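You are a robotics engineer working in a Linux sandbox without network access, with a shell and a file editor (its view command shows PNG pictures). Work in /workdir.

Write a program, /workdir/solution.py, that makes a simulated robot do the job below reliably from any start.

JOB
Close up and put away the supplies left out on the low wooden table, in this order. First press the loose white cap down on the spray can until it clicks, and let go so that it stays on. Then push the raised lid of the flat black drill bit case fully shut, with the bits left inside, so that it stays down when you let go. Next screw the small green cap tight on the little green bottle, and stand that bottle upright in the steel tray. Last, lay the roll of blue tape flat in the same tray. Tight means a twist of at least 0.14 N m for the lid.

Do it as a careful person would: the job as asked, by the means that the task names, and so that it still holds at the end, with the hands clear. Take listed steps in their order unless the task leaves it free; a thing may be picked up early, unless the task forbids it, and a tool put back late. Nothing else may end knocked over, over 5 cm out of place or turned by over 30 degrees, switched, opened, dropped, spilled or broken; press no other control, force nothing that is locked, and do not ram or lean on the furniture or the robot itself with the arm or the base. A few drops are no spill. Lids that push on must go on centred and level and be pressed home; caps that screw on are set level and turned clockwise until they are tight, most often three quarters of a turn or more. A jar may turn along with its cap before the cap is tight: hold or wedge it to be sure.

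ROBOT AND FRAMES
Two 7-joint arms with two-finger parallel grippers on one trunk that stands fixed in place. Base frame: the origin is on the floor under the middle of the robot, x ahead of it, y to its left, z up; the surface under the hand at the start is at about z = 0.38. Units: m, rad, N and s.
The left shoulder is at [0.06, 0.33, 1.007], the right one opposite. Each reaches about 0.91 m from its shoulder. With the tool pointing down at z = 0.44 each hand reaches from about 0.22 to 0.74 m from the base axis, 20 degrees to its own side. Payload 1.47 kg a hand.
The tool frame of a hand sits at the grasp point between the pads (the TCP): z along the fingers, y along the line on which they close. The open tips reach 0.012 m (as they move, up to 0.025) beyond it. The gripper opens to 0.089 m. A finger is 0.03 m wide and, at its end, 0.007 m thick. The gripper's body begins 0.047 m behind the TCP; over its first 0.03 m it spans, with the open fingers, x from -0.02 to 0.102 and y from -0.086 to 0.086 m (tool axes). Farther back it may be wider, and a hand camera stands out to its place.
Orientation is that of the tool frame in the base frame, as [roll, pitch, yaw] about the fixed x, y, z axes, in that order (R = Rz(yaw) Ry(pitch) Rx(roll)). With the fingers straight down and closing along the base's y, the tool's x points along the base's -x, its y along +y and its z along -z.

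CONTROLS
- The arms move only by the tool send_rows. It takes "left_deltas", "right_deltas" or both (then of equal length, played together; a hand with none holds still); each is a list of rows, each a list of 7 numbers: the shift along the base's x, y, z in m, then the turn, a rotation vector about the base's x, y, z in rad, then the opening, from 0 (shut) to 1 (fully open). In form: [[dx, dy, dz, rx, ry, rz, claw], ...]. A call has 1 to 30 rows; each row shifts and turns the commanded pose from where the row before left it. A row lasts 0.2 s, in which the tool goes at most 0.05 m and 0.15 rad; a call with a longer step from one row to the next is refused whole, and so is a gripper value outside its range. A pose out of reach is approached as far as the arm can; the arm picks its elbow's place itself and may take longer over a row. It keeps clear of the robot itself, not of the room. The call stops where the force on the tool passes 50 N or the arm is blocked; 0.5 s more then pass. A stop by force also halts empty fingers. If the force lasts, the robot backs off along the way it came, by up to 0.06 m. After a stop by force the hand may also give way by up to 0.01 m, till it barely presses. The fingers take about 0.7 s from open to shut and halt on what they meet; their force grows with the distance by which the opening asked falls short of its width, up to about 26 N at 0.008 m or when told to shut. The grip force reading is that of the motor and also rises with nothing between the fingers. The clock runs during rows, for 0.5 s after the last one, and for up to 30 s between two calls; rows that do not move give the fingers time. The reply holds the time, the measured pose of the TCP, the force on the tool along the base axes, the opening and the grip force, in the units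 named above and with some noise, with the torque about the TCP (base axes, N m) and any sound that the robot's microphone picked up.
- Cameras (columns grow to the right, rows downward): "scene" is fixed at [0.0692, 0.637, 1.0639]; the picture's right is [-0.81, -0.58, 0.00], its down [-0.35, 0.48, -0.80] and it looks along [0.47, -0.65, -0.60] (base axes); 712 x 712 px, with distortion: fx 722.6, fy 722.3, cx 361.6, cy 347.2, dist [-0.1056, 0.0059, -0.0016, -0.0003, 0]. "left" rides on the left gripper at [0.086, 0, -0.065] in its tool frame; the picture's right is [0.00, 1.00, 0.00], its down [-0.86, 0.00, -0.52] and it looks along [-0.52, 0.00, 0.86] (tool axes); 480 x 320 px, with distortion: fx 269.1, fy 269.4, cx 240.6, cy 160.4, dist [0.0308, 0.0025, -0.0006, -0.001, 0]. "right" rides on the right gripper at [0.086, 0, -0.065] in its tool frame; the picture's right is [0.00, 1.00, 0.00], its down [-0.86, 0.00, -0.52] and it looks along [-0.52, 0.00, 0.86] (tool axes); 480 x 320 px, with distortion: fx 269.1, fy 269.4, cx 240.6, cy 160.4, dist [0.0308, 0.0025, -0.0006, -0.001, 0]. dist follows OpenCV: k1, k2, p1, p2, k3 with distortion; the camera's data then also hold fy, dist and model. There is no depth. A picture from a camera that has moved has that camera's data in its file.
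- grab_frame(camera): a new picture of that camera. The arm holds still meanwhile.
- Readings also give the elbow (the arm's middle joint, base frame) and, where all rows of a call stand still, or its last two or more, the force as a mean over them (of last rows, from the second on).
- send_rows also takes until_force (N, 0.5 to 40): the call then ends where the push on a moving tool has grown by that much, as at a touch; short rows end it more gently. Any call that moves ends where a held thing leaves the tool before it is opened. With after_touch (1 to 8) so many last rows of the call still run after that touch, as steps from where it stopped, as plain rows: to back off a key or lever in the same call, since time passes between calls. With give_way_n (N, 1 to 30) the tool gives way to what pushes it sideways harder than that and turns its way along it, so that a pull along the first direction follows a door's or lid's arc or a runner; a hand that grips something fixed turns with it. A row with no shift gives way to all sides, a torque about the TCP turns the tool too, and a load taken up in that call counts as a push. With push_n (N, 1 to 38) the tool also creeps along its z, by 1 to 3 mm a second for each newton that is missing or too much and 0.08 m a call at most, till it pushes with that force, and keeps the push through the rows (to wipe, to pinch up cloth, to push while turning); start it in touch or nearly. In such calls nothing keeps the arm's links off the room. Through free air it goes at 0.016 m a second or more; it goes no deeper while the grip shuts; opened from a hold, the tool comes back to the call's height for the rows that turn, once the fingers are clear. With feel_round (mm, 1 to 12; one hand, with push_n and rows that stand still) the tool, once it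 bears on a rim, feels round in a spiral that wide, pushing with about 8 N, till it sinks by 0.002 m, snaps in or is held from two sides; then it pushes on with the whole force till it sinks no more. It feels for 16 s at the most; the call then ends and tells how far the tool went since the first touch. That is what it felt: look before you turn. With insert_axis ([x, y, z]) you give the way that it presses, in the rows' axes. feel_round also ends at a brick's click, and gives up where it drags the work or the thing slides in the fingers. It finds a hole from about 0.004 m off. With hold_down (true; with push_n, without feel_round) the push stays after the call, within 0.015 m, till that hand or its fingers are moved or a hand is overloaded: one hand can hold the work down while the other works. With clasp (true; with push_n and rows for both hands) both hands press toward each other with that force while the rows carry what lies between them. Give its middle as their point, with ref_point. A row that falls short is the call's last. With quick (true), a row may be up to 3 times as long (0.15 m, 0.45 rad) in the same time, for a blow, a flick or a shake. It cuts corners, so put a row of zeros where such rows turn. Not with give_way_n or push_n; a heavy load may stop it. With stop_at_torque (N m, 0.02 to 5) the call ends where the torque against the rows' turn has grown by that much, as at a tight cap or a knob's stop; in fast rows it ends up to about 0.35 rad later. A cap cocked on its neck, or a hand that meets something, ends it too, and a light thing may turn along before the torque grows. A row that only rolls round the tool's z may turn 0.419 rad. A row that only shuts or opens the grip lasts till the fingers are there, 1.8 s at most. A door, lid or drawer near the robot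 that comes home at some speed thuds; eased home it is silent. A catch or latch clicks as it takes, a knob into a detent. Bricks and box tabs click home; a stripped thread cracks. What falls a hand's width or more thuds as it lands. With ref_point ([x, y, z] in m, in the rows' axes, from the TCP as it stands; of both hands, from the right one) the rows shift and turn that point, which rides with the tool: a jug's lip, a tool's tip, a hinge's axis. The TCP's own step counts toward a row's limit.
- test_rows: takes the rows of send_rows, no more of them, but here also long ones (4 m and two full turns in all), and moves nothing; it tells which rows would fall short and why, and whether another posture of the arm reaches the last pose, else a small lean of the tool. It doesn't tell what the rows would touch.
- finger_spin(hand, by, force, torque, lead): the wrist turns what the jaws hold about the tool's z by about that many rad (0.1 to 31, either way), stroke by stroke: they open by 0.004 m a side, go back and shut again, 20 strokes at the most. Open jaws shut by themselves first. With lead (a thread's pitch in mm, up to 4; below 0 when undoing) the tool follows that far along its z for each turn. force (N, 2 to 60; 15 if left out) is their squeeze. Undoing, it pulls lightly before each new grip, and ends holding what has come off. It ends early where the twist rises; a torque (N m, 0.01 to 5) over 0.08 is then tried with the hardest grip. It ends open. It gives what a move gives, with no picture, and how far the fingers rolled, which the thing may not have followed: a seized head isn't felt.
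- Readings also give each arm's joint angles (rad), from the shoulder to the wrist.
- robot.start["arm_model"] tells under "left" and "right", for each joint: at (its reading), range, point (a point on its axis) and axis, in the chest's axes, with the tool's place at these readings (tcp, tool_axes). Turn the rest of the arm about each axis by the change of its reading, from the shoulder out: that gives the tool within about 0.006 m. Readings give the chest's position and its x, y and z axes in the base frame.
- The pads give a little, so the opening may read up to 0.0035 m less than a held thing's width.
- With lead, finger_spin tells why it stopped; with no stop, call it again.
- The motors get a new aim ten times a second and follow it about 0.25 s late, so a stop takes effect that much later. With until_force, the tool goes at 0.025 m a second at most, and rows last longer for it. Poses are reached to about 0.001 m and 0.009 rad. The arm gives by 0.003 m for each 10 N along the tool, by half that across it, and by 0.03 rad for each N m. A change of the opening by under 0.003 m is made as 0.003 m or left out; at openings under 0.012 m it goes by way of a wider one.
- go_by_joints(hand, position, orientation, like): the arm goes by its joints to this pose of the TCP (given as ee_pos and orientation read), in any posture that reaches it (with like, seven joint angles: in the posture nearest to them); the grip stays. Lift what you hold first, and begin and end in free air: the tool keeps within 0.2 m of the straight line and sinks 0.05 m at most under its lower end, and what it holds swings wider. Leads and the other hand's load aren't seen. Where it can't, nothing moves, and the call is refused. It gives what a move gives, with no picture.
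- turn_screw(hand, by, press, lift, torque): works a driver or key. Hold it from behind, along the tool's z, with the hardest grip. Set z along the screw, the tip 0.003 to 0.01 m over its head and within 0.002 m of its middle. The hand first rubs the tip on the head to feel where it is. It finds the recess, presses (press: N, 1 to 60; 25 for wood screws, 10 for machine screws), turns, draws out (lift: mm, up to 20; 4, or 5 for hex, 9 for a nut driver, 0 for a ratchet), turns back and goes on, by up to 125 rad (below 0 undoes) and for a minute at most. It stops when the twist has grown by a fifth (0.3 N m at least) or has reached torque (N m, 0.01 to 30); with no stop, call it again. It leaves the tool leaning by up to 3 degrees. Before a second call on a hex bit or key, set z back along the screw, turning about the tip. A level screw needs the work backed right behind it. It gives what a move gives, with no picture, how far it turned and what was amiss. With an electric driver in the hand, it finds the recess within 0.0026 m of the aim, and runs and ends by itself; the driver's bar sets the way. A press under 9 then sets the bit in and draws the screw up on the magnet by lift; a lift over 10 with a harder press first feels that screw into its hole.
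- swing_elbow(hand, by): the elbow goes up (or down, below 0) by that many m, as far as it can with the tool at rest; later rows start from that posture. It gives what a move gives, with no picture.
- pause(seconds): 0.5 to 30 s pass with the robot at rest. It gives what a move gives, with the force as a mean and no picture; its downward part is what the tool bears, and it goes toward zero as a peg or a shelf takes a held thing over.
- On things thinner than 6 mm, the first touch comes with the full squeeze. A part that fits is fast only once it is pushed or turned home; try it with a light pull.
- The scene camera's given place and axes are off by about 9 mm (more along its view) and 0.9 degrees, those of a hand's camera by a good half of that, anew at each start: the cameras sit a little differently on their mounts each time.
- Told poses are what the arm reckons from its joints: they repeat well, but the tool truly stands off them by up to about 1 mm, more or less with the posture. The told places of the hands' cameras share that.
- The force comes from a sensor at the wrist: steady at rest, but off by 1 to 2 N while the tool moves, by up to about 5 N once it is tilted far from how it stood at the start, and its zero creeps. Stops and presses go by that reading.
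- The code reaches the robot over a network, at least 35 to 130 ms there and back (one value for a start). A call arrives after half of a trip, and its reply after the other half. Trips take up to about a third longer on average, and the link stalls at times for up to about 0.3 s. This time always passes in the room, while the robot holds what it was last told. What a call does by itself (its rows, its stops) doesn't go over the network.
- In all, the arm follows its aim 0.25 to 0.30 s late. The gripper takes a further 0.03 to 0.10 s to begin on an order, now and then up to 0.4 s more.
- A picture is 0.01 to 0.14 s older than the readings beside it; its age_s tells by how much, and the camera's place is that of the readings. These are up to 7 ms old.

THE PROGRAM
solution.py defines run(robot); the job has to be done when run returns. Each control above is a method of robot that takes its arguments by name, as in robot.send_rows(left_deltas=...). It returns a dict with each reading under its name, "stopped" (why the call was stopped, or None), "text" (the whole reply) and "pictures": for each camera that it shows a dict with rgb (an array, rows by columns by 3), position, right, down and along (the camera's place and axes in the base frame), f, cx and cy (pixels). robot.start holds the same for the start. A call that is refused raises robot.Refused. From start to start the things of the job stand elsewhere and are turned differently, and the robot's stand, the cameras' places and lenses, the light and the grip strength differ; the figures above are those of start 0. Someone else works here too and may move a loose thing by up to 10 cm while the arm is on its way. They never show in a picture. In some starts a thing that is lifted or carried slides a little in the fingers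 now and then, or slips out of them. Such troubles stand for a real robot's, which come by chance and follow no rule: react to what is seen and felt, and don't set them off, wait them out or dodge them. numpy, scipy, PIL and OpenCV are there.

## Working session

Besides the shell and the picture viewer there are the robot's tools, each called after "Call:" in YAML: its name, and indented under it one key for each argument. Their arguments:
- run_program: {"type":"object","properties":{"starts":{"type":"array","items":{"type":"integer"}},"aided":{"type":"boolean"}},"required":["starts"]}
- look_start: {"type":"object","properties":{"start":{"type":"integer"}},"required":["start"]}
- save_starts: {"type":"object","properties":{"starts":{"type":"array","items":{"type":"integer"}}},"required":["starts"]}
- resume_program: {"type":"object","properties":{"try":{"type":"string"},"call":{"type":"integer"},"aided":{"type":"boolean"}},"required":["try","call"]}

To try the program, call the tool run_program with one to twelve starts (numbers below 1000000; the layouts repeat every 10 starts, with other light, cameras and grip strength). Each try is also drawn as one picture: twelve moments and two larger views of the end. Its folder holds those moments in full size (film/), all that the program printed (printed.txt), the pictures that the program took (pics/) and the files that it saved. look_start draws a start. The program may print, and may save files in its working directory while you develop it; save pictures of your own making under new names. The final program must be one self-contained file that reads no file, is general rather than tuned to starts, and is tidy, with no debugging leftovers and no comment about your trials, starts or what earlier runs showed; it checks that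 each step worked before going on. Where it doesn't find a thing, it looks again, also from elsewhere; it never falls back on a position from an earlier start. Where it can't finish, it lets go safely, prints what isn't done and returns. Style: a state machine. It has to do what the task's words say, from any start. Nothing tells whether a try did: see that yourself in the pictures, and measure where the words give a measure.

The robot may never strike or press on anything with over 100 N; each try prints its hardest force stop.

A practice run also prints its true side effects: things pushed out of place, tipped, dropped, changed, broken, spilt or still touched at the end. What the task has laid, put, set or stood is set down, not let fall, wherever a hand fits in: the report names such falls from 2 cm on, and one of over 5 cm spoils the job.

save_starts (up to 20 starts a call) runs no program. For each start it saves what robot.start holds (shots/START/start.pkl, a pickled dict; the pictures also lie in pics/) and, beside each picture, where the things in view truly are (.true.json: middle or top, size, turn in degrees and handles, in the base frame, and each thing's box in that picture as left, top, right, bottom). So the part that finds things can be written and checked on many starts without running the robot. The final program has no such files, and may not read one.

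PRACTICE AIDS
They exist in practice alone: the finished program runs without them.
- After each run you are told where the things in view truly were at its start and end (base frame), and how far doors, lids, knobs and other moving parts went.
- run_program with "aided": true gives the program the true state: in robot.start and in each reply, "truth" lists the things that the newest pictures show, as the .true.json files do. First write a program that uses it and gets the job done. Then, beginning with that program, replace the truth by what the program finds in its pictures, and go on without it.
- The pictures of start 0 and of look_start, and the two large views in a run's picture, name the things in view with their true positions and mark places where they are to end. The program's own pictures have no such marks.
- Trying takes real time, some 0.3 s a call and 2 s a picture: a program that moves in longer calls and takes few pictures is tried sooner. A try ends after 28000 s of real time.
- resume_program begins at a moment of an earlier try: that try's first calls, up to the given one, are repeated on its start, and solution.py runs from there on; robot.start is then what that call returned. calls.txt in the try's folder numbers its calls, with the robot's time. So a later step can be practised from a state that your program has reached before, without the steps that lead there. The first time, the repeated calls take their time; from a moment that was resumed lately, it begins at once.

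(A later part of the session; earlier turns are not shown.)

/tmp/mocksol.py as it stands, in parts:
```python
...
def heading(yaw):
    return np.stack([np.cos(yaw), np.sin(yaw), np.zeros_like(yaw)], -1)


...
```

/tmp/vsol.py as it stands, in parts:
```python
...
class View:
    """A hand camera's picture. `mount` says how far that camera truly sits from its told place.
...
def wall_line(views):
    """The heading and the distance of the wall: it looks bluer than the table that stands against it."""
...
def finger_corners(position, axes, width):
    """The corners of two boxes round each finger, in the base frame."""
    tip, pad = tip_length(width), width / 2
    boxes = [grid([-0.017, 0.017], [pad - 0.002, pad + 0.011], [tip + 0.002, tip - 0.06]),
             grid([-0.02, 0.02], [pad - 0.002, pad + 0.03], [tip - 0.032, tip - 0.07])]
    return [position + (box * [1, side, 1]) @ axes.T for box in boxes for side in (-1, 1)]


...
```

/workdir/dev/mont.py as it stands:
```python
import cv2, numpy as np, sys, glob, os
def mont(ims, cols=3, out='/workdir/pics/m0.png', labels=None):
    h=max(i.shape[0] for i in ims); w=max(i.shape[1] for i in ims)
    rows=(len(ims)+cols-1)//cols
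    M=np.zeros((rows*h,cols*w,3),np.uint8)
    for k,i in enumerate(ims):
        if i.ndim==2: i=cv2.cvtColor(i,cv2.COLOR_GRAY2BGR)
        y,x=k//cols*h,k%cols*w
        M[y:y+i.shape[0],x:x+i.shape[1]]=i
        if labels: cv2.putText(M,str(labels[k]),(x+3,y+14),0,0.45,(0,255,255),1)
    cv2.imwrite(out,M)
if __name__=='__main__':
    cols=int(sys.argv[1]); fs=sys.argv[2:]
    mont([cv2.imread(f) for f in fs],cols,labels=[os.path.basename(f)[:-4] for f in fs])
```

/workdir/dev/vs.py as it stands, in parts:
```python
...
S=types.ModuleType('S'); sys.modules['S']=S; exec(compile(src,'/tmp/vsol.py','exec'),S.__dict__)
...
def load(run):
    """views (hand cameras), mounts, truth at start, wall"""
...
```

```bash
cd /workdir; python3 - <<'EOF'
import pickle,glob,numpy as np
for k in sorted((int(d.split('/')[1]) for d in glob.glob('shots/*/start.pkl')),key=lambda k:(k%10,k)):
    s=pickle.load(open(f'shots/{k}/start.pkl','rb'))
    print(k,s['left_ee_pos'],np.round(s['left_joint angles'],1),s['right_ee_pos'],np.round(s['right_joint angles'],1),np.round(s['right_orientation'],2), np.round(s['pictures']['scene']['position'],2))
EOF
for d in runs/03[6-9]*; do echo $d $(grep -m1 "^    r " $d/log.txt | cut -c1-45); done | awk '{print substr($1,length($1)), $0}' | sort | cut -c1-80 | head -60
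```

```text
0 [0.5915, 0.2908, 0.7997] [-0.6  0.6  0.7  2.  -0.5  0.8 -2.7] [0.3375, -0.1987, 0.7793] [ 1.1 -0.2 -0.8  2.8 -0.3  0.4 -2.5] [-3.14  0.    3.14] [0.07 0.64 1.06]
10 [0.5896, 0.2384, 0.7852] [-0.5  0.6  0.7  1.9 -0.6  0.8 -2.6] [0.4021, -0.2302, 0.7579] [-1.1  0.5  1.3  2.6 -0.9  0.6 -2.2] [ 3.14  0.   -3.14] [-0.17  1.24  2.16]
200 [0.4876, 0.2305, 0.7214] [-0.6  0.5  0.7  2.3 -0.8  0.5 -2.4] [0.4346, -0.1579, 0.7593] [-0.2  0.3  0.6  2.4 -0.4  0.5 -2.4] [-3.14  0.   -3.14] [-0.02 -0.65  1.14]
1 [0.5498, 0.2135, 0.7452] [-0.5  0.6  0.7  2.1 -0.7  0.7 -2.5] [0.5214, -0.2054, 0.7009] [-0.3  0.6  0.5  2.2 -0.6  0.5 -2.4] [ 3.14  0.   -3.14] [0.13 0.6  1.11]
11 [0.6357, 0.1815, 0.7817] [-0.3  0.8  0.6  1.7 -0.6  0.9 -2.5] [0.4575, -0.1971, 0.7822] [-0.6  0.3  0.9  2.4 -0.4  0.6 -2.5] [-3.14  0.    3.14] [0.23 0.7  1.01]
201 [0.6097, 0.2627, 0.7996] [-0.5  0.6  0.7  1.9 -0.5  0.9 -2.7] [0.4296, -0.1726, 0.7015] [-0.   0.4  0.4  2.5 -0.5  0.3 -2.4] [ 3.14  0.   -3.14] [ 0.09 -0.66  1.03]
2 [0.5127, 0.2461, 0.7634] [-0.8  0.6  1.   2.2 -0.8  0.7 -2.4] [0.4964, -0.2067, 0.7291] [-0.4  0.5  0.7  2.3 -0.6  0.5 -2.4] [-3.14  0.   -3.14] [0.26 0.72 1.06]
12 [0.4135, 0.2089, 0.6948] [-0.1  0.4  0.3  2.6 -0.5  0.2 -2.4] [0.5699, -0.1678, 0.7028] [-0.2  0.8  0.5  1.9 -0.6  0.6 -2.4] [-3.14  0.   -3.14] [ 0.07 -0.56  1.17]
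202 [0.5289, 0.2218, 0.7394] [-0.6  0.6  0.8  2.2 -0.7  0.6 -2.4] [0.4915, -0.1582, 0.7424] [-0.2  0.5  0.6  2.2 -0.5  0.5 -2.4] [-3.14  0.    3.14] [0.4  0.74 1.05]
3 [0.4226, 0.1887, 0.7598] [-0.2  0.2  0.6  2.5 -0.3  0.4 -2.6] [0.4851, -0.1623, 0.7242] [-0.2  0.5  0.5  2.3 -0.5  0.5 -2.4] [-3.14  0.   -3.14] [0.06 0.61 1.2 ]
13 [0.4568, 0.221, 0.7387] [-0.3  0.3  0.5  2.4 -0.4  0.4 -2.6] [0.4919, -0.1719, 0.7623] [-0.3  0.4  0.6  2.3 -0.5  0.6 -2.5] [ 3.14  0.   -3.14] [ 0.15 -0.64  1.15]
203 [0.3899, 0.2497, 0.6908] [-0.2  0.4  0.3  2.6 -0.7  0.2 -2.4] [0.4816, -0.1903, 0.7033] [-0.2  0.5  0.5  2.3 -0.6  0.4 -2.4] [-3.14  0.   -3.14] [ 0.12 -0.57  1.21]
4 [0.4717, 0.2438, 0.7766] [-0.6  0.3  0.8  2.4 -0.4  0.6 -2.6] [0.4283, -0.1737, 0.7148] [-0.1  0.4  0.4  2.5 -0.4  0.3 -2.4] [-3.14 -0.   -3.14] [0.9  0.93 1.17]
14 [0.3348, 0.2032, 0.7882] [ 1.  -0.2 -0.6  2.8 -0.2  0.5 -2.5] [0.4381, -0.149, 0.7801] [-0.3  0.2  0.7  2.4 -0.3  0.5 -2.5] [ 3.14  0.   -3.14] [0.1  0.93 1.35]
204 [0.513, 0.3006, 0.7312] [-0.9  0.7  0.9  2.2 -0.9  0.7 -2.5] [0.5038, -0.2018, 0.7139] [-0.3  0.6  0.5  2.2 -0.6  0.5 -2.4] [-3.14  0.    3.14] [0.87 0.5  1.55]
5 [0.3748, 0.272, 0.7239] [-0.9  0.3  0.9  2.7 -0.8  0.3 -2.4] [0.4443, -0.1282, 0.7236] [ 0.1  0.4  0.4  2.4 -0.4  0.4 -2.4] [-3.14  0.   -3.14] [0.21 0.76 1.06]
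15 [0.5153, 0.3332, 0.7683] [ 1.   0.6 -1.   2.2  0.8  0.7  2.6] [0.5234, -0.1752, 0.7] [-0.2  0.6  0.5  2.1 -0.6  0.5 -2.4] [ 3.14  0.   -3.14] [0.04 0.67 1.11]
205 [0.4765, 0.3151, 0.7065] [-0.9  0.6  0.8  2.4 -1.   0.5 -2.4] [0.5175, -0.1759, 0.7078] [-0.2  0.6  0.5  2.1 -0.6  0.5 -2.4] [-3.14 -0.   -3.14] [ 0.2  -0.62  1.06]
6 [0.603, 0.2435, 0.799] [-0.4  0.6  0.7  1.9 -0.5  0.8 -2.7] [0.4322, -0.1664, 0.754] [-0.3  0.3  0.6  2.5 -0.4  0.5 -2.4] [3.14 0.   3.14] [0.15 0.6  1.18]
16 [0.5945, 0.2392, 0.7994] [-0.4  0.6  0.6  1.9 -0.5  0.8 -2.7] [0.4137, -0.2077, 0.7604] [-0.7  0.2  0.9  2.6 -0.5  0.5 -2.5] [-3.14  0.    3.14] [0.09 1.35 1.42]
206 [0.551, 0.2846, 0.753] [-0.8  0.7  0.9  2.1 -0.8  0.8 -2.5] [0.4824, -0.2033, 0.7094] [-0.3  0.5  0.5  2.3 -0.6  0.4 -2.4] [-3.14  0.    3.14] [0.15 0.68 1.11]
7 [0.5262, 0.2687, 0.7289] [-0.7  0.6  0.8  2.2 -0.8  0.6 -2.4] [0.4543, -0.0896, 0.7012] [ 0.3  0.5  0.3  2.2 -0.3  0.4 -2.3] [-3.14  0.    3.14] [0.19 0.75 1.06]
17 [0.5107, 0.3898, 0.7629] [ 0.4  0.4 -0.5  2.3  0.4  0.6  2.7] [0.4982, -0.1026, 0.7195] [ 0.1  0.6  0.4  2.1 -0.4  0.5 -2.4] [-3.14  0.    3.14] [0.11 0.73 1.1 ]
207 [0.4073, 0.2201, 0.729] [-0.3  0.3  0.5  2.6 -0.4  0.3 -2.5] [0.4569, -0.0772, 0.7448] [ 0.2  0.4  0.4  2.2 -0.3  0.5 -2.3] [3.14 0.   3.14] [ 0.01 -0.83  1.29]
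8 [0.462, 0.0257, 0.7981] [ 0.2  0.4  0.5  2.1 -0.3  0.7 -2.3] [0.3925, -0.4259, 0.7574] [ 0.2  0.1 -0.5  2.7  0.1  0.4  2.8] [3.14 0.   3.14] [0.45 0.5  1.1 ]
18 [0.6025, 0.0433, 0.7997] [ 0.1  0.7  0.5  1.6 -0.4  0.9 -2.4] [0.4619, -0.4759, 0.7368] [ 0.3  0.4 -0.6  2.4  0.5  0.5  2.4] [ 3.14  0.   -3.14] [0.32 0.48 1.08]
208 [0.5515, 0.0039, 0.7367] [ 0.3  0.7  0.3  1.7 -0.3  0.7 -2.4] [0.4332, -0.3502, 0.7381] [-1.1  0.4  0.9  2.6 -0.7  0.4 -2.7] [ 3.14  0.   -3.14] [0.27 0.49 1.16]
9 [0.6118, 0.1911, 0.767] [-0.3  0.7  0.6  1.8 -0.6  0.8 -2.5] [0.4764, -0.2257, 0.7588] [-0.6  0.4  0.8  2.4 -0.6  0.6 -2.5] [3.14 0.   3.14] [ 0.14 -0.61  1.11]
19 [0.4337, 0.1619, 0.717] [-0.1  0.4  0.4  2.4 -0.5  0.4 -2.4] [0.5356, -0.2167, 0.7692] [-0.5  0.5  0.8  2.1 -0.6  0.7 -2.5] [ 3.14  0.   -3.14] [ 0.14 -0.55  1.17]
109 [0.6094, 0.197, 0.7716] [-0.2  0.7  0.5  1.8 -0.4  0.8 -2.6] [0.27, -0.5341, 0.7988] [-0.7 -0.2 -0.1  2.9 -0.   0.5  2.4] [3.14 0.   3.14] [0.15 0.61 1.05]
119 [0.4119, 0.2104, 0.732] [-0.3  0.3  0.5  2.6 -0.4  0.3 -2.5] [0.5017, -0.1756, 0.7255] [-0.2  0.5  0.5  2.2 -0.5  0.5 -2.4] [3.14 0.   3.14] [0.06 0.87 1.29]
129 [0.4843, 0.2167, 0.7224] [-0.5  0.5  0.7  2.3 -0.7  0.5 -2.4] [0.4531, -0.2223, 0.711] [-0.3  0.4  0.5  2.4 -0.6  0.4 -2.4] [ 3.14  0.   -3.14] [0.67 0.34 1.25]
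139 [0.4334, 0.1628, 0.7197] [-0.1  0.4  0.4  2.4 -0.4  0.4 -2.4] [0.4899, -0.2746, 0.6973] [-0.6  0.6  0.6  2.3 -0.8  0.5 -2.4] [3.14 0.   3.14] [ 0.19 -0.57  1.16]
149 [0.546, 0.1919, 0.7285] [-0.4  0.7  0.7  2.1 -0.7  0.6 -2.4] [0.4464, -0.2086, 0.7223] [-0.4  0.4  0.6  2.4 -0.6  0.4 -2.4] [3.14 0.   3.14] [0.09 0.6  1.04]
159 [0.4867, 0.1452, 0.752] [-0.2  0.5  0.6  2.2 -0.5  0.6 -2.4] [0.5461, -0.2186, 0.7485] [-0.4  0.6  0.7  2.1 -0.6  0.7 -2.5] [ 3.14  0.   -3.14] [0.25 0.67 1.  ]
169 [0.5018, 0.2064, 0.7761] [-0.7  0.5  0.9  2.3 -0.7  0.7 -2.4] [0.4644, -0.2317, 0.7021] [-0.4  0.5  0.5  2.4 -0.7  0.4 -2.4] [-3.14  0.    3.14] [0.22 0.95 1.22]
179 [0.4417, 0.1381, 0.7258] [ 0.1  0.4  0.4  2.4 -0.3  0.4 -2.4] [0.271, -0.5349, 0.7879] [-0.7 -0.2 -0.1  2.9 -0.   0.5  2.4] [ 3.14  0.   -3.14] [0.12 0.59 1.07]
189 [0.441, 0.141, 0.7391] [-0.   0.4  0.5  2.4 -0.4  0.4 -2.4] [0.4101, -0.2147, 0.7337] [-0.5  0.3  0.7  2.6 -0.6  0.4 -2.4] [-3.14  0.    3.14] [0.08 0.61 1.03]
199 [0.6181, 0.2015, 0.7995] [-0.5  0.8  0.8  1.8 -0.7  0.9 -2.5] [0.4164, -0.2019, 0.7006] [-0.1  0.4  0.4  2.5 -0.5  0.3 -2.4] [-3.14  0.    3.14] [0.16 0.67 1.02]
209 [0.6305, 0.1997, 0.7609] [-0.3  0.8  0.6  1.7 -0.6  0.8 -2.6] [0.4064, -0.2211, 0.7329] [-0.5  0.3  0.7  2.6 -0.6  0.4 -2.4] [3.14 0.   3.14] [0.41 0.94 1.27]
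0 runs/036_start70 r 5.5 [0.4199, -0.2214, 0.76] yaw 0.04 ti
0 runs/037_start70 r 5.4 [0.4198, -0.2213, 0.7595] yaw 0.04
0 runs/037_start80 r 4.8 [0.42, -0.2011, 0.7599] yaw -0.00 t
0 runs/038_start90 r 4.0 [0.4197, -0.205, 0.7604] yaw 0.03 t
0 runs/039_start100 r 4.6 [0.4198, -0.1634, 0.7604] yaw 0.01
0 runs/039_start110 r 5.5 [0.4206, -0.162, 0.7594] yaw -0.08
1 runs/036_start71 r 4.5 [0.4198, -0.2245, 0.7594] yaw 0.06
1 runs/037_start71 r 4.4 [0.4204, -0.2247, 0.7597] yaw 0.05
1 runs/037_start81 r 7.4 [0.4199, -0.2141, 0.7605] yaw 0.05
1 runs/038_start91 r 5.9 [0.4208, -0.2371, 0.7599] yaw 0.06
1 runs/039_start101 r 5.0 [0.4196, -0.1952, 0.7593] yaw -0.00
1 runs/039_start111 r 4.3 [0.4205, -0.2409, 0.7604] yaw 0.03
2 runs/036_start72 r 4.8 [0.4201, -0.1998, 0.7604] yaw 0.08
2 runs/037_start82 r 4.1 [0.4198, -0.1912, 0.7603] yaw 0.00
2 runs/038_start92 r 6.9 [0.4203, -0.1814, 0.7597] yaw 0.03
2 runs/039_start102 r 5.7 [0.4191, -0.1496, 0.7599] yaw 0.11
3 runs/036_start73 r 9.2 [0.42, -0.1618, 0.7607] yaw 0.01 ti
3 runs/037_start73 r 9.3 [0.4203, -0.1613, 0.7605] yaw 0.02
3 runs/037_start83 r 5.3 [0.4199, -0.1509, 0.7598] yaw 0.07
3 runs/038_start93 r 6.4 [0.4198, -0.1186, 0.7603] yaw 0.03
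3 runs/039_start103 r 4.7 [0.4201, -0.1664, 0.7603] yaw 0.01
4 runs/036_start74 r 3.9 [0.4197, -0.1547, 0.7592] yaw 0.02
4 runs/037_start84 r 5.3 [0.4197, -0.1722, 0.76] yaw 0.05 ti
4 runs/038_start94 r 4.0 [0.4196, -0.1799, 0.7598] yaw 0.01
4 runs/039_start104 r 4.3 [0.4199, -0.1665, 0.76] yaw 0.01 ti
5 runs/036_start75 r 4.7 [0.4198, -0.0949, 0.76] yaw 0.14 ti
5 runs/037_start85 r 3.8 [0.4198, -0.104, 0.7599] yaw 0.04 t
5 runs/038_start85 r 3.8 [0.4198, -0.104, 0.7599] yaw 0.04 t
5 runs/038_start95 r 4.7 [0.419, -0.1215, 0.7597] yaw 0.08 t
5 runs/039_start105 r 10.2 [0.4196, -0.1031, 0.7602] yaw 0.04
6 runs/036_start46 r 4.8 [0.4196, -0.1665, 0.7599] yaw 0.07
6 runs/036_start66 r 4.6 [0.4196, -0.2044, 0.7604] yaw 0.07
6 runs/036_start76 r 4.4 [0.42, -0.2213, 0.7603] yaw 0.02 ti
6 runs/037_start86 r 4.0 [0.4196, -0.2277, 0.7603] yaw 0.02
6 runs/038_start96 r 7.0 [0.4198, -0.2195, 0.76] yaw 0.04 ti
6 runs/039_start106 r 4.2 [0.4195, -0.2501, 0.7596] yaw 0.02
7 runs/036_start77 r 5.0 [0.4195, -0.0737, 0.76] yaw 0.05 ti
7 runs/037_start87 r 5.2 [0.4202, -0.1489, 0.7601] yaw 0.07
7 runs/038_start97 r 5.2 [0.4202, -0.0871, 0.7596] yaw 0.12
7 runs/039_start107 r 10.1 [0.4199, -0.1463, 0.76] yaw 0.08 t
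8 runs/036_start78 r 4.1 [0.4198, -0.366, 0.7603] yaw 0.00 t
8 runs/037_start78 r 4.1 [0.4198, -0.366, 0.7603] yaw 0.00 t
8 runs/038_start78 r 4.1 [0.4198, -0.3659, 0.7607] yaw 0.00
8 runs/038_start88 r 4.8 [0.4194, -0.3839, 0.7604] yaw -0.00
8 runs/038_start98 r 4.8 [0.4202, -0.4544, 0.7596] yaw -0.03
8 runs/039_start108 r 5.0 [0.4198, -0.468, 0.7598] yaw -0.00
9 runs/036_start79 r 4.2 [0.4195, -0.2604, 0.7601] yaw 0.04
9 runs/039_start109 r 5.0 [0.3471, -0.5322, 0.7757] yaw 0.12
```

```bash
cd /workdir/dev; cat parts/b_camera.py; cat vs.py | head -40
```

```text
# ---------------------------------------------------------------- cameras

EDGE, FINE, COARSE = 0.03, 0.7, 2.0
TINTS = np.float32([[1 / 3, 1 / 3, 1 / 3], [-0.5, 1, -0.5], [-1, 0, 1]])


class View:
    """A hand camera's picture. `mount` says how far that camera truly sits from its told place.

    `tints` holds brightness, greenness and blueness, `edges` the doubled direction of each edge,
    and `clear` the pixels that the fingers leave free.
    """

    def __init__(self, picture, mount, fingers, load=None):
        self.lens = np.array([[picture['f'], 0, picture['cx']], [0, picture['fy'], picture['cy']], [0, 0, 1]])
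        self.told = np.array(picture['position']), np.array([picture[k] for k in ('right', 'down', 'along')]).T
        self.mount, self.sway, self.load = mount, np.zeros(6), load
        rgb, inside = (cv2.undistort(image.astype(np.float32), self.lens, np.array(picture['dist']))
                       for image in (picture['rgb'], np.ones(picture['rgb'].shape[:2])))
        self.rgb = rgb  #DEV
        self.tints = np.log(cv2.GaussianBlur(rgb, (0, 0), 0.7) + 12) @ TINTS.T
        self.clear = cv2.erode(np.float32(inside > 0.99), np.ones((5, 5)), borderValue=0)
        for corners in fingers:
            self.hide(self.clear, corners, 0.0)
        gx, gy = (cv2.Sobel(self.tints, -1, *order, scale=1 / 8) for order in ((1, 0), (0, 1)))
        edges = np.stack([gx * gx - gy * gy, 2 * gx * gy], -1).sum(2) / ((gx * gx + gy * gy).sum(2)[..., None] + EDGE ** 2)
        self.edges = {blur: cv2.GaussianBlur(edges, (0, 0), blur) for blur in (FINE, COARSE)}

    @property
    def eye(self):
        return self.told[0] + self.told[1] @ (self.mount + self.sway)[:3]

    @property
    def axes(self):
        return self.told[1] @ Rotation.from_rotvec((self.mount + self.sway)[3:]).as_matrix()

    def project(self, points):
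        scaled = (points - self.eye.astype(points.dtype)) @ (self.axes @ self.lens.T).astype(points.dtype)
        return np.float32(scaled[..., :2] / np.maximum(scaled[..., 2:], 0.01))

    def hide(self, mask, corners, value):
        """Marks what a convex body with these corners covers."""
        corners = corners[(corners - self.eye) @ self.axes[:, 2] > 0.01]
        if len(corners):
            hull = cv2.convexHull(np.int32(self.project(corners)))
            cv2.fillConvexPoly(mask, hull, value)
            cv2.polylines(mask, [hull], True, value, 4)

    def shift_on_table(self, points):
        """How the points seen on the table move (x, y) with each of the six errors of the camera's place."""
        rays = points - self.eye
        moves = np.concatenate([np.broadcast_to(self.axes.T, (len(rays), 3, 3)), np.cross(self.axes.T, rays[:, None])], 1)
        return np.swapaxes(moves - moves[..., 2:] * (rays / rays[:, 2:])[:, None], 1, 2)[:, :2]


def sample(image, pixels):
    """The picture's values at pixels (an array of any shape); zero outside it."""
    flat = pixels.reshape(-1, 2)
    rows = np.pad(flat, ((0, 1024 - len(flat) % 1024), (0, 0))).reshape(-1, 1024, 2)
    values = cv2.remap(image, rows, None, cv2.INTER_LINEAR)
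    return values.reshape(-1, *image.shape[2:])[:len(flat)].reshape(pixels.shape[:-1] + image.shape[2:])


def table_map(step):
    """Points on the plane of the table top, all over the arms' reach."""
    x, y = np.meshgrid(np.arange(0.1, 0.9, step), np.arange(-0.7, 0.7, step))
    return np.stack([x, y, np.full_like(x, TABLE)], -1).astype(np.float32)


def wall_line(views):
    """The heading and the distance of the wall: it looks bluer than the table that stands against it."""
    offsets, best = np.arange(0.35, 0.95, 0.003), (0.0, None)
    for yaw in np.arange(-1.4, 1.4, 0.01):
        points = np.float32(grid(offsets, np.linspace(-0.6, 0.6, 61), [TABLE]) @ turned(yaw).T).reshape(len(offsets), -1, 3)
        fit = 0.0
        for view in views:
            pixels = view.project(points)
            blue, clear = sample(view.tints, pixels)[..., 2], sample(view.clear, pixels)
            step = 2 * (blue[5:-3] - blue[3:-5]) + blue[8:] - blue[:-8]
            fit = fit + np.sum(np.tanh(step / 0.4) * clear[8:] * clear[:-8], 1)
        best = max(best, (fit.max(), (yaw, offsets[fit.argmax() + 4] + WALL_GAP)), key=lambda item: item[0])
    print('    wall', best)  #DEV
    return best[1] if best[0] > 8 * len(views) else None


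def grain_matches(views, wall, reach):
    """Patches of the table top that two views both show: (views, place, shift, how sharply it is told)."""
    step, half = 0.00125, 14
    points, maps = table_map(step), []
    for view in views:
        pixels = view.project(points)
        grey = sample(view.tints, pixels)[..., 0]
        detail = cv2.GaussianBlur(grey, (0, 0), 1.0) - cv2.GaussianBlur(grey, (0, 0), 3.5)
        detail /= np.sqrt(cv2.GaussianBlur(detail ** 2, (0, 0), 4.0) + 0.01 ** 2)
        usable = (sample(view.clear, pixels) > 0.9) & (apart(points, view.eye) < 1.3 * (view.eye[2] - TABLE))
        usable &= np.abs(points @ heading(wall[0]) - wall[1] + TABLE_DEPTH / 2) < TABLE_DEPTH / 2 + 0.01
        maps.append((detail, cv2.erode(np.uint8(usable), np.ones((2 * half + 7,) * 2), borderValue=0)))
    matches, wide = [], half + reach
    for (a, (first, in_first)), (b, (second, in_second)) in itertools.combinations(enumerate(maps), 2):
        for i, j in wide + 20 * np.argwhere((in_first & in_second)[wide:-wide:20, wide:-wide:20]):
            fit = cv2.matchTemplate(second[i - wide:i + wide, j - wide:j + wide],
                                    first[i - half:i + half, j - half:j + half], cv2.TM_CCOEFF_NORMED)
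            row, column = np.unravel_index(fit[1:-1, 1:-1].argmax(), (2 * reach - 1,) * 2)
            top = fit[row:row + 3, column:column + 3]
            cross = (top[0, 2] + top[2, 0] - top[0, 0] - top[2, 2]) / 4
            bend = [[-np.diff(top[1], 2)[0], cross], [cross, -np.diff(top[:, 1], 2)[0]]]
            if top[1, 1] > 0.6 and top.argmax() == 4 and np.linalg.det(bend) > 0:
                fine = np.linalg.solve(bend, [top[1, 2] - top[1, 0], top[2, 1] - top[0, 1]]) / 2
                shift = step * (np.array([column, row]) + 1 - reach + np.clip(fine, -1, 1))
                matches.append((a, b, points[i, j], shift, np.linalg.cholesky(bend).T / (step * np.sqrt(1.05 - top[1, 1]))))
    return [np.array(column) for column in zip(*matches)]


def calibrate(views, wall):
    """Corrects the cameras' mounts so that the grain of the table top falls together in all views."""
    count = len(views)
    shared = np.kron([[a.mount is b.mount for b in views] for a in views], np.diag([0.003 ** 2] * 3 + [0.006 ** 2] * 3))
    spread = shared + np.kron(np.eye(count), np.diag([0.0004 ** 2] * 3 + [0.0006 ** 2] * 3))
    for reach, scales in ((16, (12, 8, 5, 3, 2, 1, 1)), (5, (2, 1, 0.5, 0.5)), (3, (0.5, 0.5))):
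        matches = grain_matches(views, wall, reach)
        if not matches:
            return
        first, second, places, shifts, sharpness = matches
        slopes = np.zeros((len(places), 2, count, 6))
        for k, view in enumerate(views):
            slopes[:, :, k] = (1.0 * (first == k) - (second == k))[:, None, None] * view.shift_on_table(places)
        slopes = sharpness @ slopes.reshape(len(places), 2, -1)
        errors = np.concatenate([view.mount + view.sway for view in views])
        wanted = (sharpness @ shifts[..., None])[..., 0] + slopes @ errors
        for scale in scales:
            weights = 1 / (1 + np.sum((wanted - slopes @ errors) ** 2, 1) / scale ** 2) ** 2
            weighed = (slopes * weights[:, None, None]).reshape(-1, 6 * count).T / scale ** 2
            errors = np.linalg.solve(weighed @ slopes.reshape(-1, 6 * count) + np.linalg.inv(spread), weighed @ wanted.ravel())
        print('    calibrate', len(places), 'good %.0f' % weights.sum(), 'median %.2f' % np.median(np.linalg.norm(wanted - slopes @ errors, axis=1)))  #DEV
        for view, mount, error in zip(views, (shared @ np.linalg.solve(spread, errors)).reshape(-1, 6), errors.reshape(-1, 6)):
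            view.mount[:], view.sway = mount, error - mount


def finger_corners(position, axes, width):
    """The corners of two boxes round each finger, in the base frame."""
    tip, pad = tip_length(width), width / 2
    boxes = [grid([-0.017, 0.017], [pad - 0.002, pad + 0.011], [tip + 0.002, tip - 0.06]),
             grid([-0.02, 0.02], [pad - 0.002, pad + 0.03], [tip - 0.032, tip - 0.07])]
    return [position + (box * [1, side, 1]) @ axes.T for box in boxes for side in (-1, 1)]
"""dev helpers for vision"""
import pickle,sys,types,os,time,glob,numpy as np,cv2
from mont import mont
np.set_printoptions(precision=4,suppress=True,linewidth=200)
PARTS=[f for f in('a_head.py','b_camera.py','b_shapes.py','b_vision.py','c_motion.py','z_dev.py') if os.path.exists('/workdir/dev/parts/'+f)]
src=''.join(open('/workdir/dev/parts/'+f).read() for f in PARTS)
open('/tmp/vsol.py','w').write(src)
S=types.ModuleType('S'); sys.modules['S']=S; exec(compile(src,'/tmp/vsol.py','exec'),S.__dict__)
NAMES={'spray can':S.CAN,'empty oil bottle':S.BOTTLE,'insulating tape':S.TAPE,'parts tray':S.TRAY,'drill bit case':S.CASE}
def named(truth):
    return {((S.WHITE_CAP if t['size'][0]>.05 else S.GREEN_CAP) if t['name']=='lid' else NAMES.get(t['name'],t['name'])):t for t in truth}
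def shots(run):
    d=f'/workdir/runs/{run}/'
    if os.path.exists(d+'shots.pkl'): return pickle.load(open(d+'shots.pkl','rb'))
    f=open(d+'shots.seq','rb'); out=[]
    while f.peek(1): out.append(pickle.load(f))
    return out
def load(run):
    """views (hand cameras), mounts, truth at start, wall"""
    sh=shots(run); T={}
    if 'T' in sh[-1]: T=named(sh[-1]['T'].values()); sh=sh[:-1]
    else:
        for s in sh[:7][::-1]: T.update(named(s['truth'] or []))
    mounts={'left':np.zeros(6),'right':np.zeros(6)}; V=[]
    for s in sh:
        if s['cam']=='scene': continue
        v=S.View(s['pic'],mounts[s['cam']],S.finger_corners(np.array(s['pose'][0]),s['pose'][1],s.get('opening') or .0888)); v.shot=s; v.load=s.get('held') and S.Thing(**s['held']); v.cam=s['cam']; v.truth=named(s.get('truth') or []); V.append(v)
    A=-0.579; wall=T and (A,0.604+(np.array(T['drill bit case lid']['pivot'][:2])-[0.538,0.06])@S.heading(np.array(A))[:2])
    return V,mounts,T,wall
def bgr(v,gain=1): return np.uint8(np.clip(255*(v.rgb[...,::-1]/255)**gain,0,255)).copy()
def things_of(T):
    """truth -> Things"""
    out={}
    for n,t in T.items():
        if n not in S.SHAPES: continue
        th=S.Thing(n,np.array([*t['centre'][:2],max(t['foot_top_z'][0],S.TABLE) if n not in(S.TRAY,S.CASE) else S.TABLE]))
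        if n==S.TRAY: th.yaw=np.radians(t['yaw'])
        if n==S.CASE: th.yaw=np.radians(t['yaw']+90); th.lid=np.radians(T['drill bit case lid']['now']); th.closed=th.lid<.03
        out[n]=th
    for a,b in((S.CAN,S.WHITE_CAP),(S.BOTTLE,S.GREEN_CAP)):
```

```bash
cd /workdir/dev; sed -n '168,200p' /workdir/runs/039_start108/log.txt | cut -c1-230; echo; sed -n '192,207p' /workdir/runs/039_start105/log.txt | cut -c1-230
```

```text
    hold [ 0.5916 -0.0711  0.38    0.1531  0.96  ] cost 5.84 rank 4
    r 172.5 [0.554, -0.0758, 0.6442] yaw -0.53 tilt 0.52 F [0.1, 0.4, 0.3] Tz 0.0 o 0.0888 q [0.5, 0.8, 0.0, 1.9, -1.3, 0.5, -0.9]
    r 174.3 [0.5535, -0.0746, 0.5954] yaw 0.08 tilt 0.62 F [-0.1, -0.2, 0.2] Tz 0.03 o 0.0888 q [0.5, 1.0, 0.0, 1.8, -2.4, 0.3, -0.4]
    look 25
    SEE bottle reach 0.014 [ 0.5919 -0.0712  0.38  ]   [0.74 1.   0.43] 
    r 175.6 [0.5542, -0.0743, 0.5359] yaw 0.08 tilt 0.72 F [-0.4, 0.1, 0.3] Tz 0.0 o 0.0888 q [0.5, 1.1, 0.1, 1.8, -2.5, 0.5, -0.3]
    look 26
    SEE bottle reach 0.014 [ 0.5938 -0.0707  0.38  ]   [0.71 1.   0.6 ] 
    r 180.6 [0.5831, -0.0735, 0.454] yaw 0.08 tilt 0.87 F [-0.3, 0.0, 0.0] Tz 0.0 o 0.0888 q [0.5, 1.5, 0.1, 1.5, -2.6, 0.7, -0.2]
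    r 181.5 [0.583, -0.0722, 0.455] yaw 0.08 tilt 0.87 F [0.0, -0.1, 0.0] Tz 0.01 o 0.0888 q [0.5, 1.5, 0.1, 1.5, -2.6, 0.7, -0.2]
    r 183.3 [0.5829, -0.0721, 0.455] yaw 0.08 tilt 0.87 F [0.1, -0.2, 0.1] Tz 0.04 o 0.0436 q [0.5, 1.5, 0.1, 1.5, -2.6, 0.7, -0.2]
fetch green cap
      grasp left 0.0 cost 1.03 yaws -0.45 3.22 (np.float64(0.31), array([ 0.8,  0.8, -0.4,  2. ,  0.6,  0.4,  0. ]))
    try left cost 1.03 [ 0.5698  0.05    0.4085 -0.45    0.    ]
    l 185.8 [0.5717, 0.0516, 0.6414] yaw -0.44 tilt 0.01 F [-0.1, 0.1, 0.2] Tz 0.01 o 0.0888 q [0.2, 1.0, 0.3, 1.7, -0.4, 0.6, -2.8]
    l 187.5 [0.5712, 0.0519, 0.4796] yaw -0.44 tilt 0.01 F [-0.1, 0.1, -0.5] Tz -0.01 o 0.0888 q [0.3, 1.4, 0.2, 1.3, -0.5, 0.4, -2.8]
    look 27
    SEE green cap reach 0.012 [0.5702 0.0503 0.38  ]   [0.77] 
    l 190.0 [0.5723, 0.0517, 0.4502] yaw -0.44 tilt 0.01 F [0.3, 0.4, 0.1] Tz 0.01 o 0.052 q [0.3, 1.5, 0.2, 1.2, -0.5, 0.5, -2.8] stopped in row 8 (left hand): the force on the tool changed by as much as was asked (hand on the ot
    l 191.0 [0.5729, 0.0522, 0.4789] yaw -0.44 tilt 0.01 F [0.1, -0.1, 0.1] Tz 0.01 o 0.052 q [0.3, 1.4, 0.2, 1.3, -0.5, 0.4, -2.8]
      grasp left 0.0 cost 0.97 yaws -0.45 3.22 (np.float64(0.43), array([ 0.8,  0.8, -0.4,  2. ,  0.6,  0.4,  0.1]))
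    try left cost 0.97 [ 0.5702  0.0503  0.4085 -0.45    0.    ]
    look 28
    SEE green cap reach 0.012 [0.5705 0.0502 0.38  ]   [0.77] 
    l 193.7 [0.5727, 0.0509, 0.45] yaw -0.44 tilt 0.01 F [0.6, 0.5, 1.0] Tz 0.05 o 0.052 q [0.3, 1.5, 0.2, 1.2, -0.5, 0.5, -2.8] stopped in row 8 (left hand): the force on the tool changed by as much as was asked (hand on the othe
    l 195.4 [0.5715, 0.0518, 0.477] yaw -0.44 tilt 0.01 F [-0.3, 0.1, -0.3] Tz 0.01 o 0.052 q [0.3, 1.4, 0.2, 1.3, -0.5, 0.5, -2.8]
      grasp left 0.0 cost 0.98 yaws -0.45 3.22 (np.float64(0.43), array([ 0.8,  0.8, -0.4,  2. ,  0.6,  0.4,  0.1]))
    try left cost 0.98 [ 0.5705  0.0502  0.4085 -0.45    0.    ]
    look 29
    SEE green cap reach 0.012 [0.5705 0.0504 0.38  ]   [0.78] 
    l 198.1 [0.5731, 0.0511, 0.4488] yaw -0.44 tilt 0.01 F [0.5, 0.4, 0.3] Tz 0.03 o 0.052 q [0.3, 1.5, 0.2, 1.2, -0.5, 0.5, -2.8] stopped in row 8 (left hand): the force on the tool changed by as much as was asked (hand on the ot
    l 199.9 [0.5724, 0.051, 0.4789] yaw -0.44 tilt 0.01 F [-0.2, 0.0, -0.3] Tz 0.01 o 0.052 q [0.3, 1.4, 0.2, 1.3, -0.5, 0.5, -2.8]
  setback: the green cap cannot be gripped

    SEE green cap reach 0.012 [0.5706 0.3004 0.38  ]   [0.82] 
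    l 214.5 [0.569, 0.3012, 0.4422] yaw 0.90 tilt 0.00 F [0.2, 0.0, -0.2] Tz 0.01 o 0.0515 q [0.2, 1.4, -0.1, 1.6, 0.6, 0.2, -2.6]
    look 28
    SEE green cap reach 0.008 [0.5708 0.3004 0.38  ]   [0.81] 
    l 216.9 [0.5693, 0.3017, 0.4076] yaw 0.90 tilt 0.00 F [0.3, -0.2, 0.4] Tz 0.0 o 0.0515 q [0.2, 1.5, -0.1, 1.4, 0.6, 0.2, -2.6]
    look 29
    SEE green cap reach 0.008 [0.5707 0.3005 0.38  ]   [0.8] 
    l 217.9 [0.5705, 0.3009, 0.4085] yaw 0.90 tilt 0.00 F [0.0, -0.1, 0.2] Tz 0.0 o 0.0515 q [0.2, 1.5, -0.1, 1.4, 0.6, 0.2, -2.6]
    l 219.1 [0.5703, 0.3009, 0.4084] yaw 0.90 tilt 0.00 F [0.4, -0.1, 0.2] Tz 0.0 o 0.0277 q [0.2, 1.5, -0.1, 1.4, 0.5, 0.2, -2.6]
    look 30
    HELD green cap 0.70 [1.5 0.2 0. ] lean -0.00 
    l 220.4 [0.5698, 0.3004, 0.4327] yaw 0.90 tilt 0.00 F [-0.1, -0.3, 0.0] Tz 0.0 o 0.0277 q [0.2, 1.4, -0.1, 1.5, 0.6, 0.2, -2.6]
    look 31
    HELD green cap 0.70 [-0.1 -0.1  0.4] lean -0.00 
  setback: the screwing hand cannot get ready
recover
```

```bash
cd /workdir/dev; sed -n '184p' /workdir/runs/039_start108/log.txt | cut -c150-600; sed -n '150,170p' /workdir/runs/039_start108/log.txt | cut -c1-170; echo; sed -n '165,192p' /workdir/runs/039_start105/log.txt | cut -c1-180; ls /workdir/runs/039_start108/film
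```

```text
    look 23
    HELD bottle 0.69 [ 0.4 -0.1  0.1] lean -0.01 
    r 157.8 [0.5864, -0.0707, 0.5482] yaw -0.15 tilt 0.30 F [-0.1, 0.0, -0.4] Tz 0.0 o 0.0216 q [0.2, 1.2, 0.2, 1.6, -1.3, 0.3, -1.5]
    r 159.9 [0.5869, -0.0697, 0.5204] yaw -0.15 tilt 0.30 F [0.5, 0.1, 0.7] Tz -0.02 o 0.0216 q [0.3, 1.3, 0.2, 1.5, -1.3, 0.3, -1.4] stopped in row 8 (right hand): the f
    lowered True height 2.4
    r 161.4 [0.5868, -0.0704, 0.5191] yaw -0.15 tilt 0.30 F [0.1, 0.0, -0.2] Tz 0.0 o 0.0888 q [0.3, 1.3, 0.2, 1.5, -1.3, 0.3, -1.4]
    r 162.6 [0.5853, -0.0708, 0.5895] yaw -0.15 tilt 0.30 F [-0.1, 0.4, 0.2] Tz -0.02 o 0.0888 q [0.2, 1.1, 0.2, 1.7, -1.3, 0.4, -1.5]
    r 163.4 [0.5856, -0.0707, 0.5895] yaw -0.15 tilt 0.30 F [-0.1, 0.2, -0.1] Tz -0.01 o 0.0888 q [0.2, 1.1, 0.2, 1.7, -1.2, 0.4, -1.5]
    look 24
    SEE bottle reach 0.012 [ 0.5916 -0.0711  0.38  ]   [0.68 1.   0.41] 
hold bottle
    r 164.9 [0.5859, -0.0706, 0.6395] yaw -0.15 tilt 0.30 F [0.2, 0.0, 0.0] Tz 0.01 o 0.0888 q [0.2, 0.9, 0.3, 1.8, -1.2, 0.4, -1.6]
    r 168.1 [0.3904, -0.46, 0.7794] yaw -0.93 tilt 0.00 F [-0.2, 0.2, 0.0] Tz 0.01 o 0.0888 q [-1.0, 0.0, 0.6, 2.7, -0.0, 0.5, -2.6]
    r 169.2 [0.4207, -0.4684, 0.7596] yaw -0.92 tilt 0.20 F [-0.2, 0.8, 0.0] Tz 0.01 o 0.0888 q [-1.0, 0.3, 0.6, 2.4, -0.1, 0.7, -2.6]
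    hold [ 0.5916 -0.0711  0.38    0.0781  0.87  ] cost 4.67 rank 0
    hold [ 0.5916 -0.0711  0.38    0.1531  0.87  ] cost 4.69 rank 1
    hold [ 0.5916 -0.0711  0.38    0.0031  0.87  ] cost 4.78 rank 2
    hold [ 0.5916 -0.0711  0.38   -0.0719  0.87  ] cost 5.14 rank 3
    hold [ 0.5916 -0.0711  0.38    0.1531  0.96  ] cost 5.84 rank 4
    r 172.5 [0.554, -0.0758, 0.6442] yaw -0.53 tilt 0.52 F [0.1, 0.4, 0.3] Tz 0.0 o 0.0888 q [0.5, 0.8, 0.0, 1.9, -1.3, 0.5, -0.9]
    r 174.3 [0.5535, -0.0746, 0.5954] yaw 0.08 tilt 0.62 F [-0.1, -0.2, 0.2] Tz 0.03 o 0.0888 q [0.5, 1.0, 0.0, 1.8, -2.4, 0.3, -0.4]

    SEE bottle reach 0.012 [ 0.4501 -0.1311  0.38  ]   [0.72 1.   0.4 ] 
hold bottle
    l 184.0 [0.4532, -0.1242, 0.6393] yaw -1.93 tilt 0.59 F [-0.5, -0.1, -0.3] Tz 0.03 o 0.0888 q [0.8, 1.0, -0.1, 1.7, 1.3, 0.7, 0.9]
    l 189.4 [0.4021, 0.3292, 0.748] yaw 1.70 tilt 0.13 F [0.3, 0.0, 0.2] Tz 0.02 o 0.0888 q [0.6, 0.1, -0.5, 2.7, -0.2, 0.4, -1.2]
    l 191.4 [0.3876, 0.4617, 0.7797] yaw 0.93 tilt 0.01 F [-0.1, -0.1, 0.0] Tz 0.0 o 0.0888 q [0.3, 0.0, -0.6, 2.7, 0.0, 0.5, -2.6]
    r 192.8 [0.4197, -0.1039, 0.7583] yaw 0.01 tilt 0.20 F [0.3, 0.1, 0.7] Tz 0.0 o 0.0888 q [-0.2, 0.4, 0.7, 2.2, -0.3, 0.7, -2.4]
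    hold [ 0.4501 -0.1311  0.38   -0.2035  0.96  ] cost 1.73 rank 6
    hold [ 0.4501 -0.1311  0.38   -0.2785  0.96  ] cost 1.93 rank 12
    hold [ 0.4501 -0.1311  0.38   -0.3535  0.96  ] cost 2.34 rank 15
    hold [ 0.4501 -0.1311  0.38   -0.4285  0.87  ] cost 2.83 rank 16
    hold [ 0.4501 -0.1311  0.38   -0.4285  0.96  ] cost 3.41 rank 17
    r 196.1 [0.41, -0.1242, 0.6439] yaw -0.80 tilt 0.61 F [-0.3, -0.1, 0.3] Tz 0.04 o 0.0888 q [0.9, 0.7, -0.1, 2.3, -1.3, 0.6, -0.4]
    r 197.9 [0.4108, -0.1244, 0.5942] yaw -0.20 tilt 0.71 F [-0.2, 0.5, 0.3] Tz -0.04 o 0.0888 q [1.0, 0.8, -0.2, 2.3, -2.2, 0.5, 0.1]
    look 25
    SEE bottle reach 0.014 [ 0.4502 -0.1292  0.38  ]   [0.76 1.   0.5 ] 
    r 199.3 [0.4101, -0.1238, 0.5336] yaw -0.20 tilt 0.81 F [-0.3, 0.3, 0.2] Tz -0.01 o 0.0888 q [1.0, 1.1, -0.2, 2.1, -2.2, 0.7, 0.2]
    look 26
    SEE bottle reach 0.014 [ 0.4541 -0.1301  0.38  ]   [0.68 1.   0.54] 
    r 204.3 [0.4397, -0.1302, 0.4531] yaw -0.20 tilt 0.96 F [-0.5, 0.7, 0.3] Tz -0.06 o 0.0888 q [1.0, 1.4, -0.2, 1.8, -2.1, 0.9, 0.2]
    r 205.1 [0.4406, -0.1299, 0.4543] yaw -0.20 tilt 0.96 F [-0.4, 0.7, 0.3] Tz -0.07 o 0.0888 q [1.0, 1.4, -0.2, 1.9, -2.1, 0.9, 0.2]
    r 206.8 [0.4406, -0.1298, 0.4543] yaw -0.20 tilt 0.96 F [-0.4, 0.5, 0.3] Tz -0.05 o 0.0437 q [1.0, 1.4, -0.2, 1.9, -2.1, 0.9, 0.2]
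fetch green cap
      grasp left 0.0 cost 0.36 yaws 0.9 2.94 (np.float64(0.18), array([ 1.1,  0.9, -0.6,  1.9,  0.9,  0.6, -0.3]))
    try left cost 0.36 [0.5717 0.3001 0.4085 0.9    0.    ]
    l 209.8 [0.5703, 0.3024, 0.6393] yaw 0.90 tilt 0.00 F [0.3, -0.4, 0.1] Tz 0.01 o 0.0888 q [0.4, 0.8, -0.3, 2.0, 0.5, 0.4, -2.6]
    l 211.4 [0.5702, 0.3019, 0.4778] yaw 0.90 tilt 0.00 F [0.5, -0.5, 0.4] Tz 0.01 o 0.0888 q [0.2, 1.3, -0.1, 1.7, 0.6, 0.2, -2.6]
    look 27
    SEE green cap reach 0.012 [0.5706 0.3004 0.38  ]   [0.82] 
00_0s.png
01_35s.png
02_98s.png
03_141s.png
04_206s.png
05_317s.png
06_393s.png
07_571s.png
08_785s.png
09_999s.png
10_1169s.png
11_1328s.png
```

```bash
cd /workdir/dev; grep -m1 "hand on the ot" /workdir/runs/039_start108/log.txt | cut -c130-600
```

```text
] stopped in row 8 (left hand): the force on the tool changed by as much as was asked (hand on the other arm); the commanded pose now lies on the row's 
```

View /workdir/runs/039_start108/film.png

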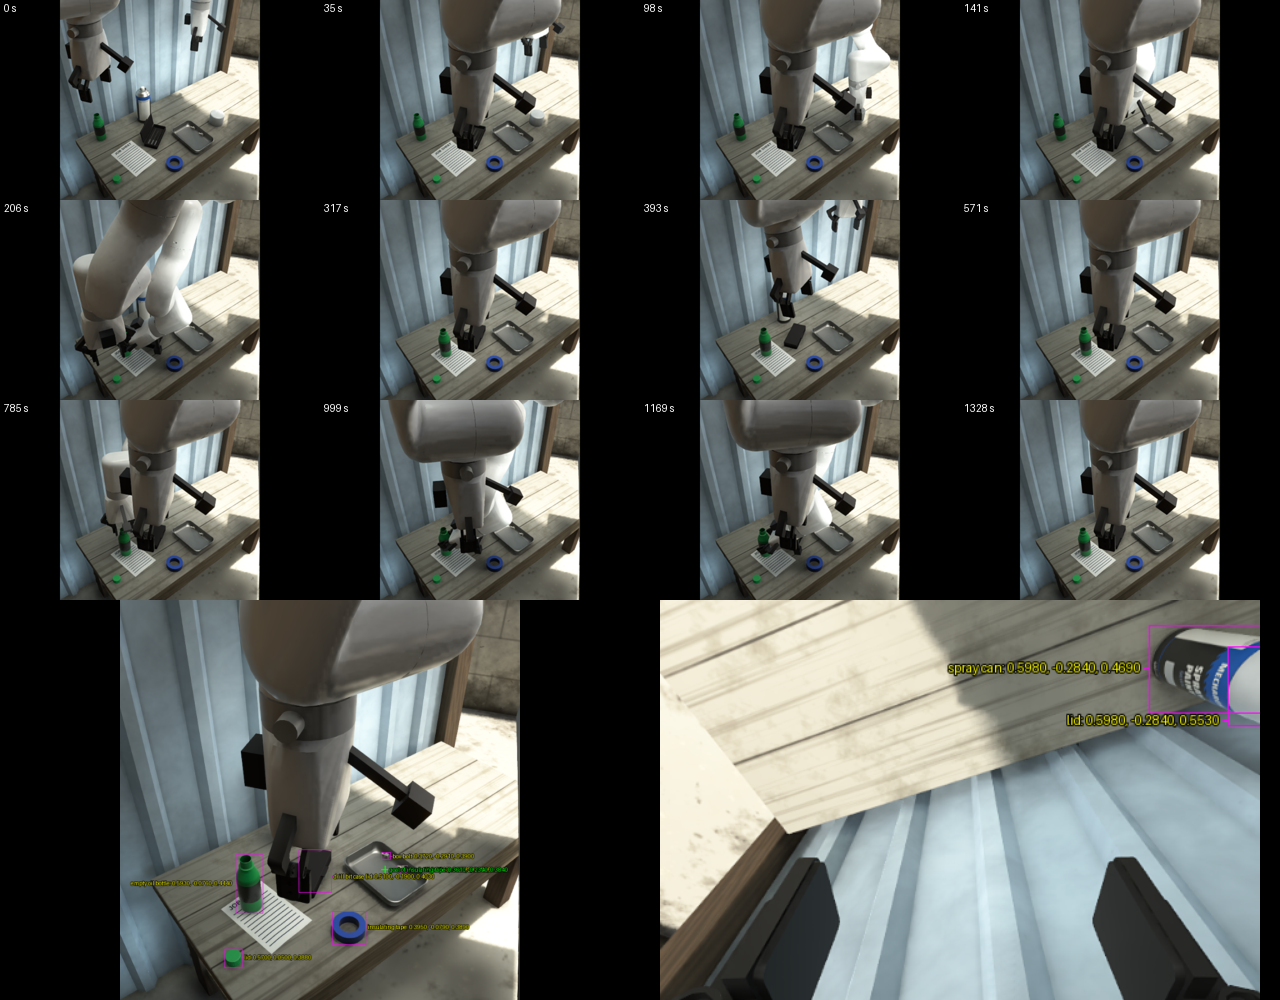

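```bash
cd /workdir/dev; cat > v25.py <<'EOF'
from vs import *
import json,io,contextlib
from scipy.spatial.transform import Rotation
for k in sorted((int(d.split('/')[3]) for d in glob.glob('/workdir/shots/*/start.pkl')),key=lambda k:(k%10,k)):
    s=pickle.load(open(f'/workdir/shots/{k}/start.pkl','rb'))
    V=[S.View(s['pictures'][h],np.zeros(6),S.finger_corners(np.array(s[h+'_ee_pos']),Rotation.from_euler('xyz',s[h+'_orientation']).as_matrix(),.0888)) for h in('left','right')]
    case=[(.51,.01),(.51,.01),(.56,.06),(.51,.11),(.51,.06),(.51,.06),(.51,.01),(.51,.11),(.51,-.19),(.51,.01)][k%10]
    A=-0.579; true=0.604+(np.array(case)-[.51,.06])@S.heading(np.array(A))[:2]
    o=io.StringIO()
    with contextlib.redirect_stdout(o): w=S.wall_line(V)
    print(k,'%.3f'%true,w and np.round([w[0]-A,w[1]-true],3),o.getvalue().split('(')[2].split(')')[0][:5])
EOF
python3 v25.py 2>&1 | head -60
```

```text
0 0.631 [ 0.009 -0.001] 41.44
10 0.631 [-0.011  0.002] 35.16
200 0.631 [0.029 0.005] 40.60
1 0.631 [0.009 0.005] 38.60
11 0.631 [-0.001 -0.001] 41.58
201 0.631 [-0.001  0.005] 30.04
2 0.646 [-0.011 -0.001] 44.41
12 0.646 [0.009 0.002] 36.62
202 0.646 [0.029 0.011] 43.48
3 0.577 [0.019 0.008] 38.61
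13 0.577 [ 0.009 -0.001] 49.13
203 0.577 [0.009 0.002] 39.93
4 0.604 [-0.021  0.002] 31.27
14 0.604 [0.019 0.008] 34.01
204 0.604 [0.009 0.005] 36.26
5 0.604 [0.019 0.005] 24.43
15 0.604 [ 0.009 -0.004] 33.65
205 0.604 [0.019 0.002] 33.57
6 0.631 [0.019 0.002] 39.04
16 0.631 [-0.001 -0.001] 40.99
206 0.631 [-0.001 -0.007] 30.08
7 0.577 [0.009 0.002] 38.06
17 0.577 [0.009 0.005] 38.47
207 0.577 [-0.001 -0.007] 43.71
8 0.741 [0.019 0.006] 41.50
18 0.741 [-0.001  0.   ] 42.72
208 0.741 [-0.011 -0.006] 38.47
9 0.631 [0.019 0.008] 39.18
19 0.631 [0.009 0.014] 42.50
109 0.631 [0.019 0.008] 43.75
119 0.631 [-0.001  0.005] 34.21
129 0.631 [-0.001 -0.001] 35.09
139 0.631 [ 0.009 -0.004] 42.69
149 0.631 [-0.001 -0.007] 36.35
159 0.631 [0.009 0.005] 45.48
169 0.631 [0.019 0.002] 40.15
179 0.631 [ 0.019 -0.001] 43.31
189 0.631 [ 0.019 -0.004] 38.94
199 0.631 [-0.001  0.002] 37.27
209 0.631 [-0.011  0.002] 39.67
```

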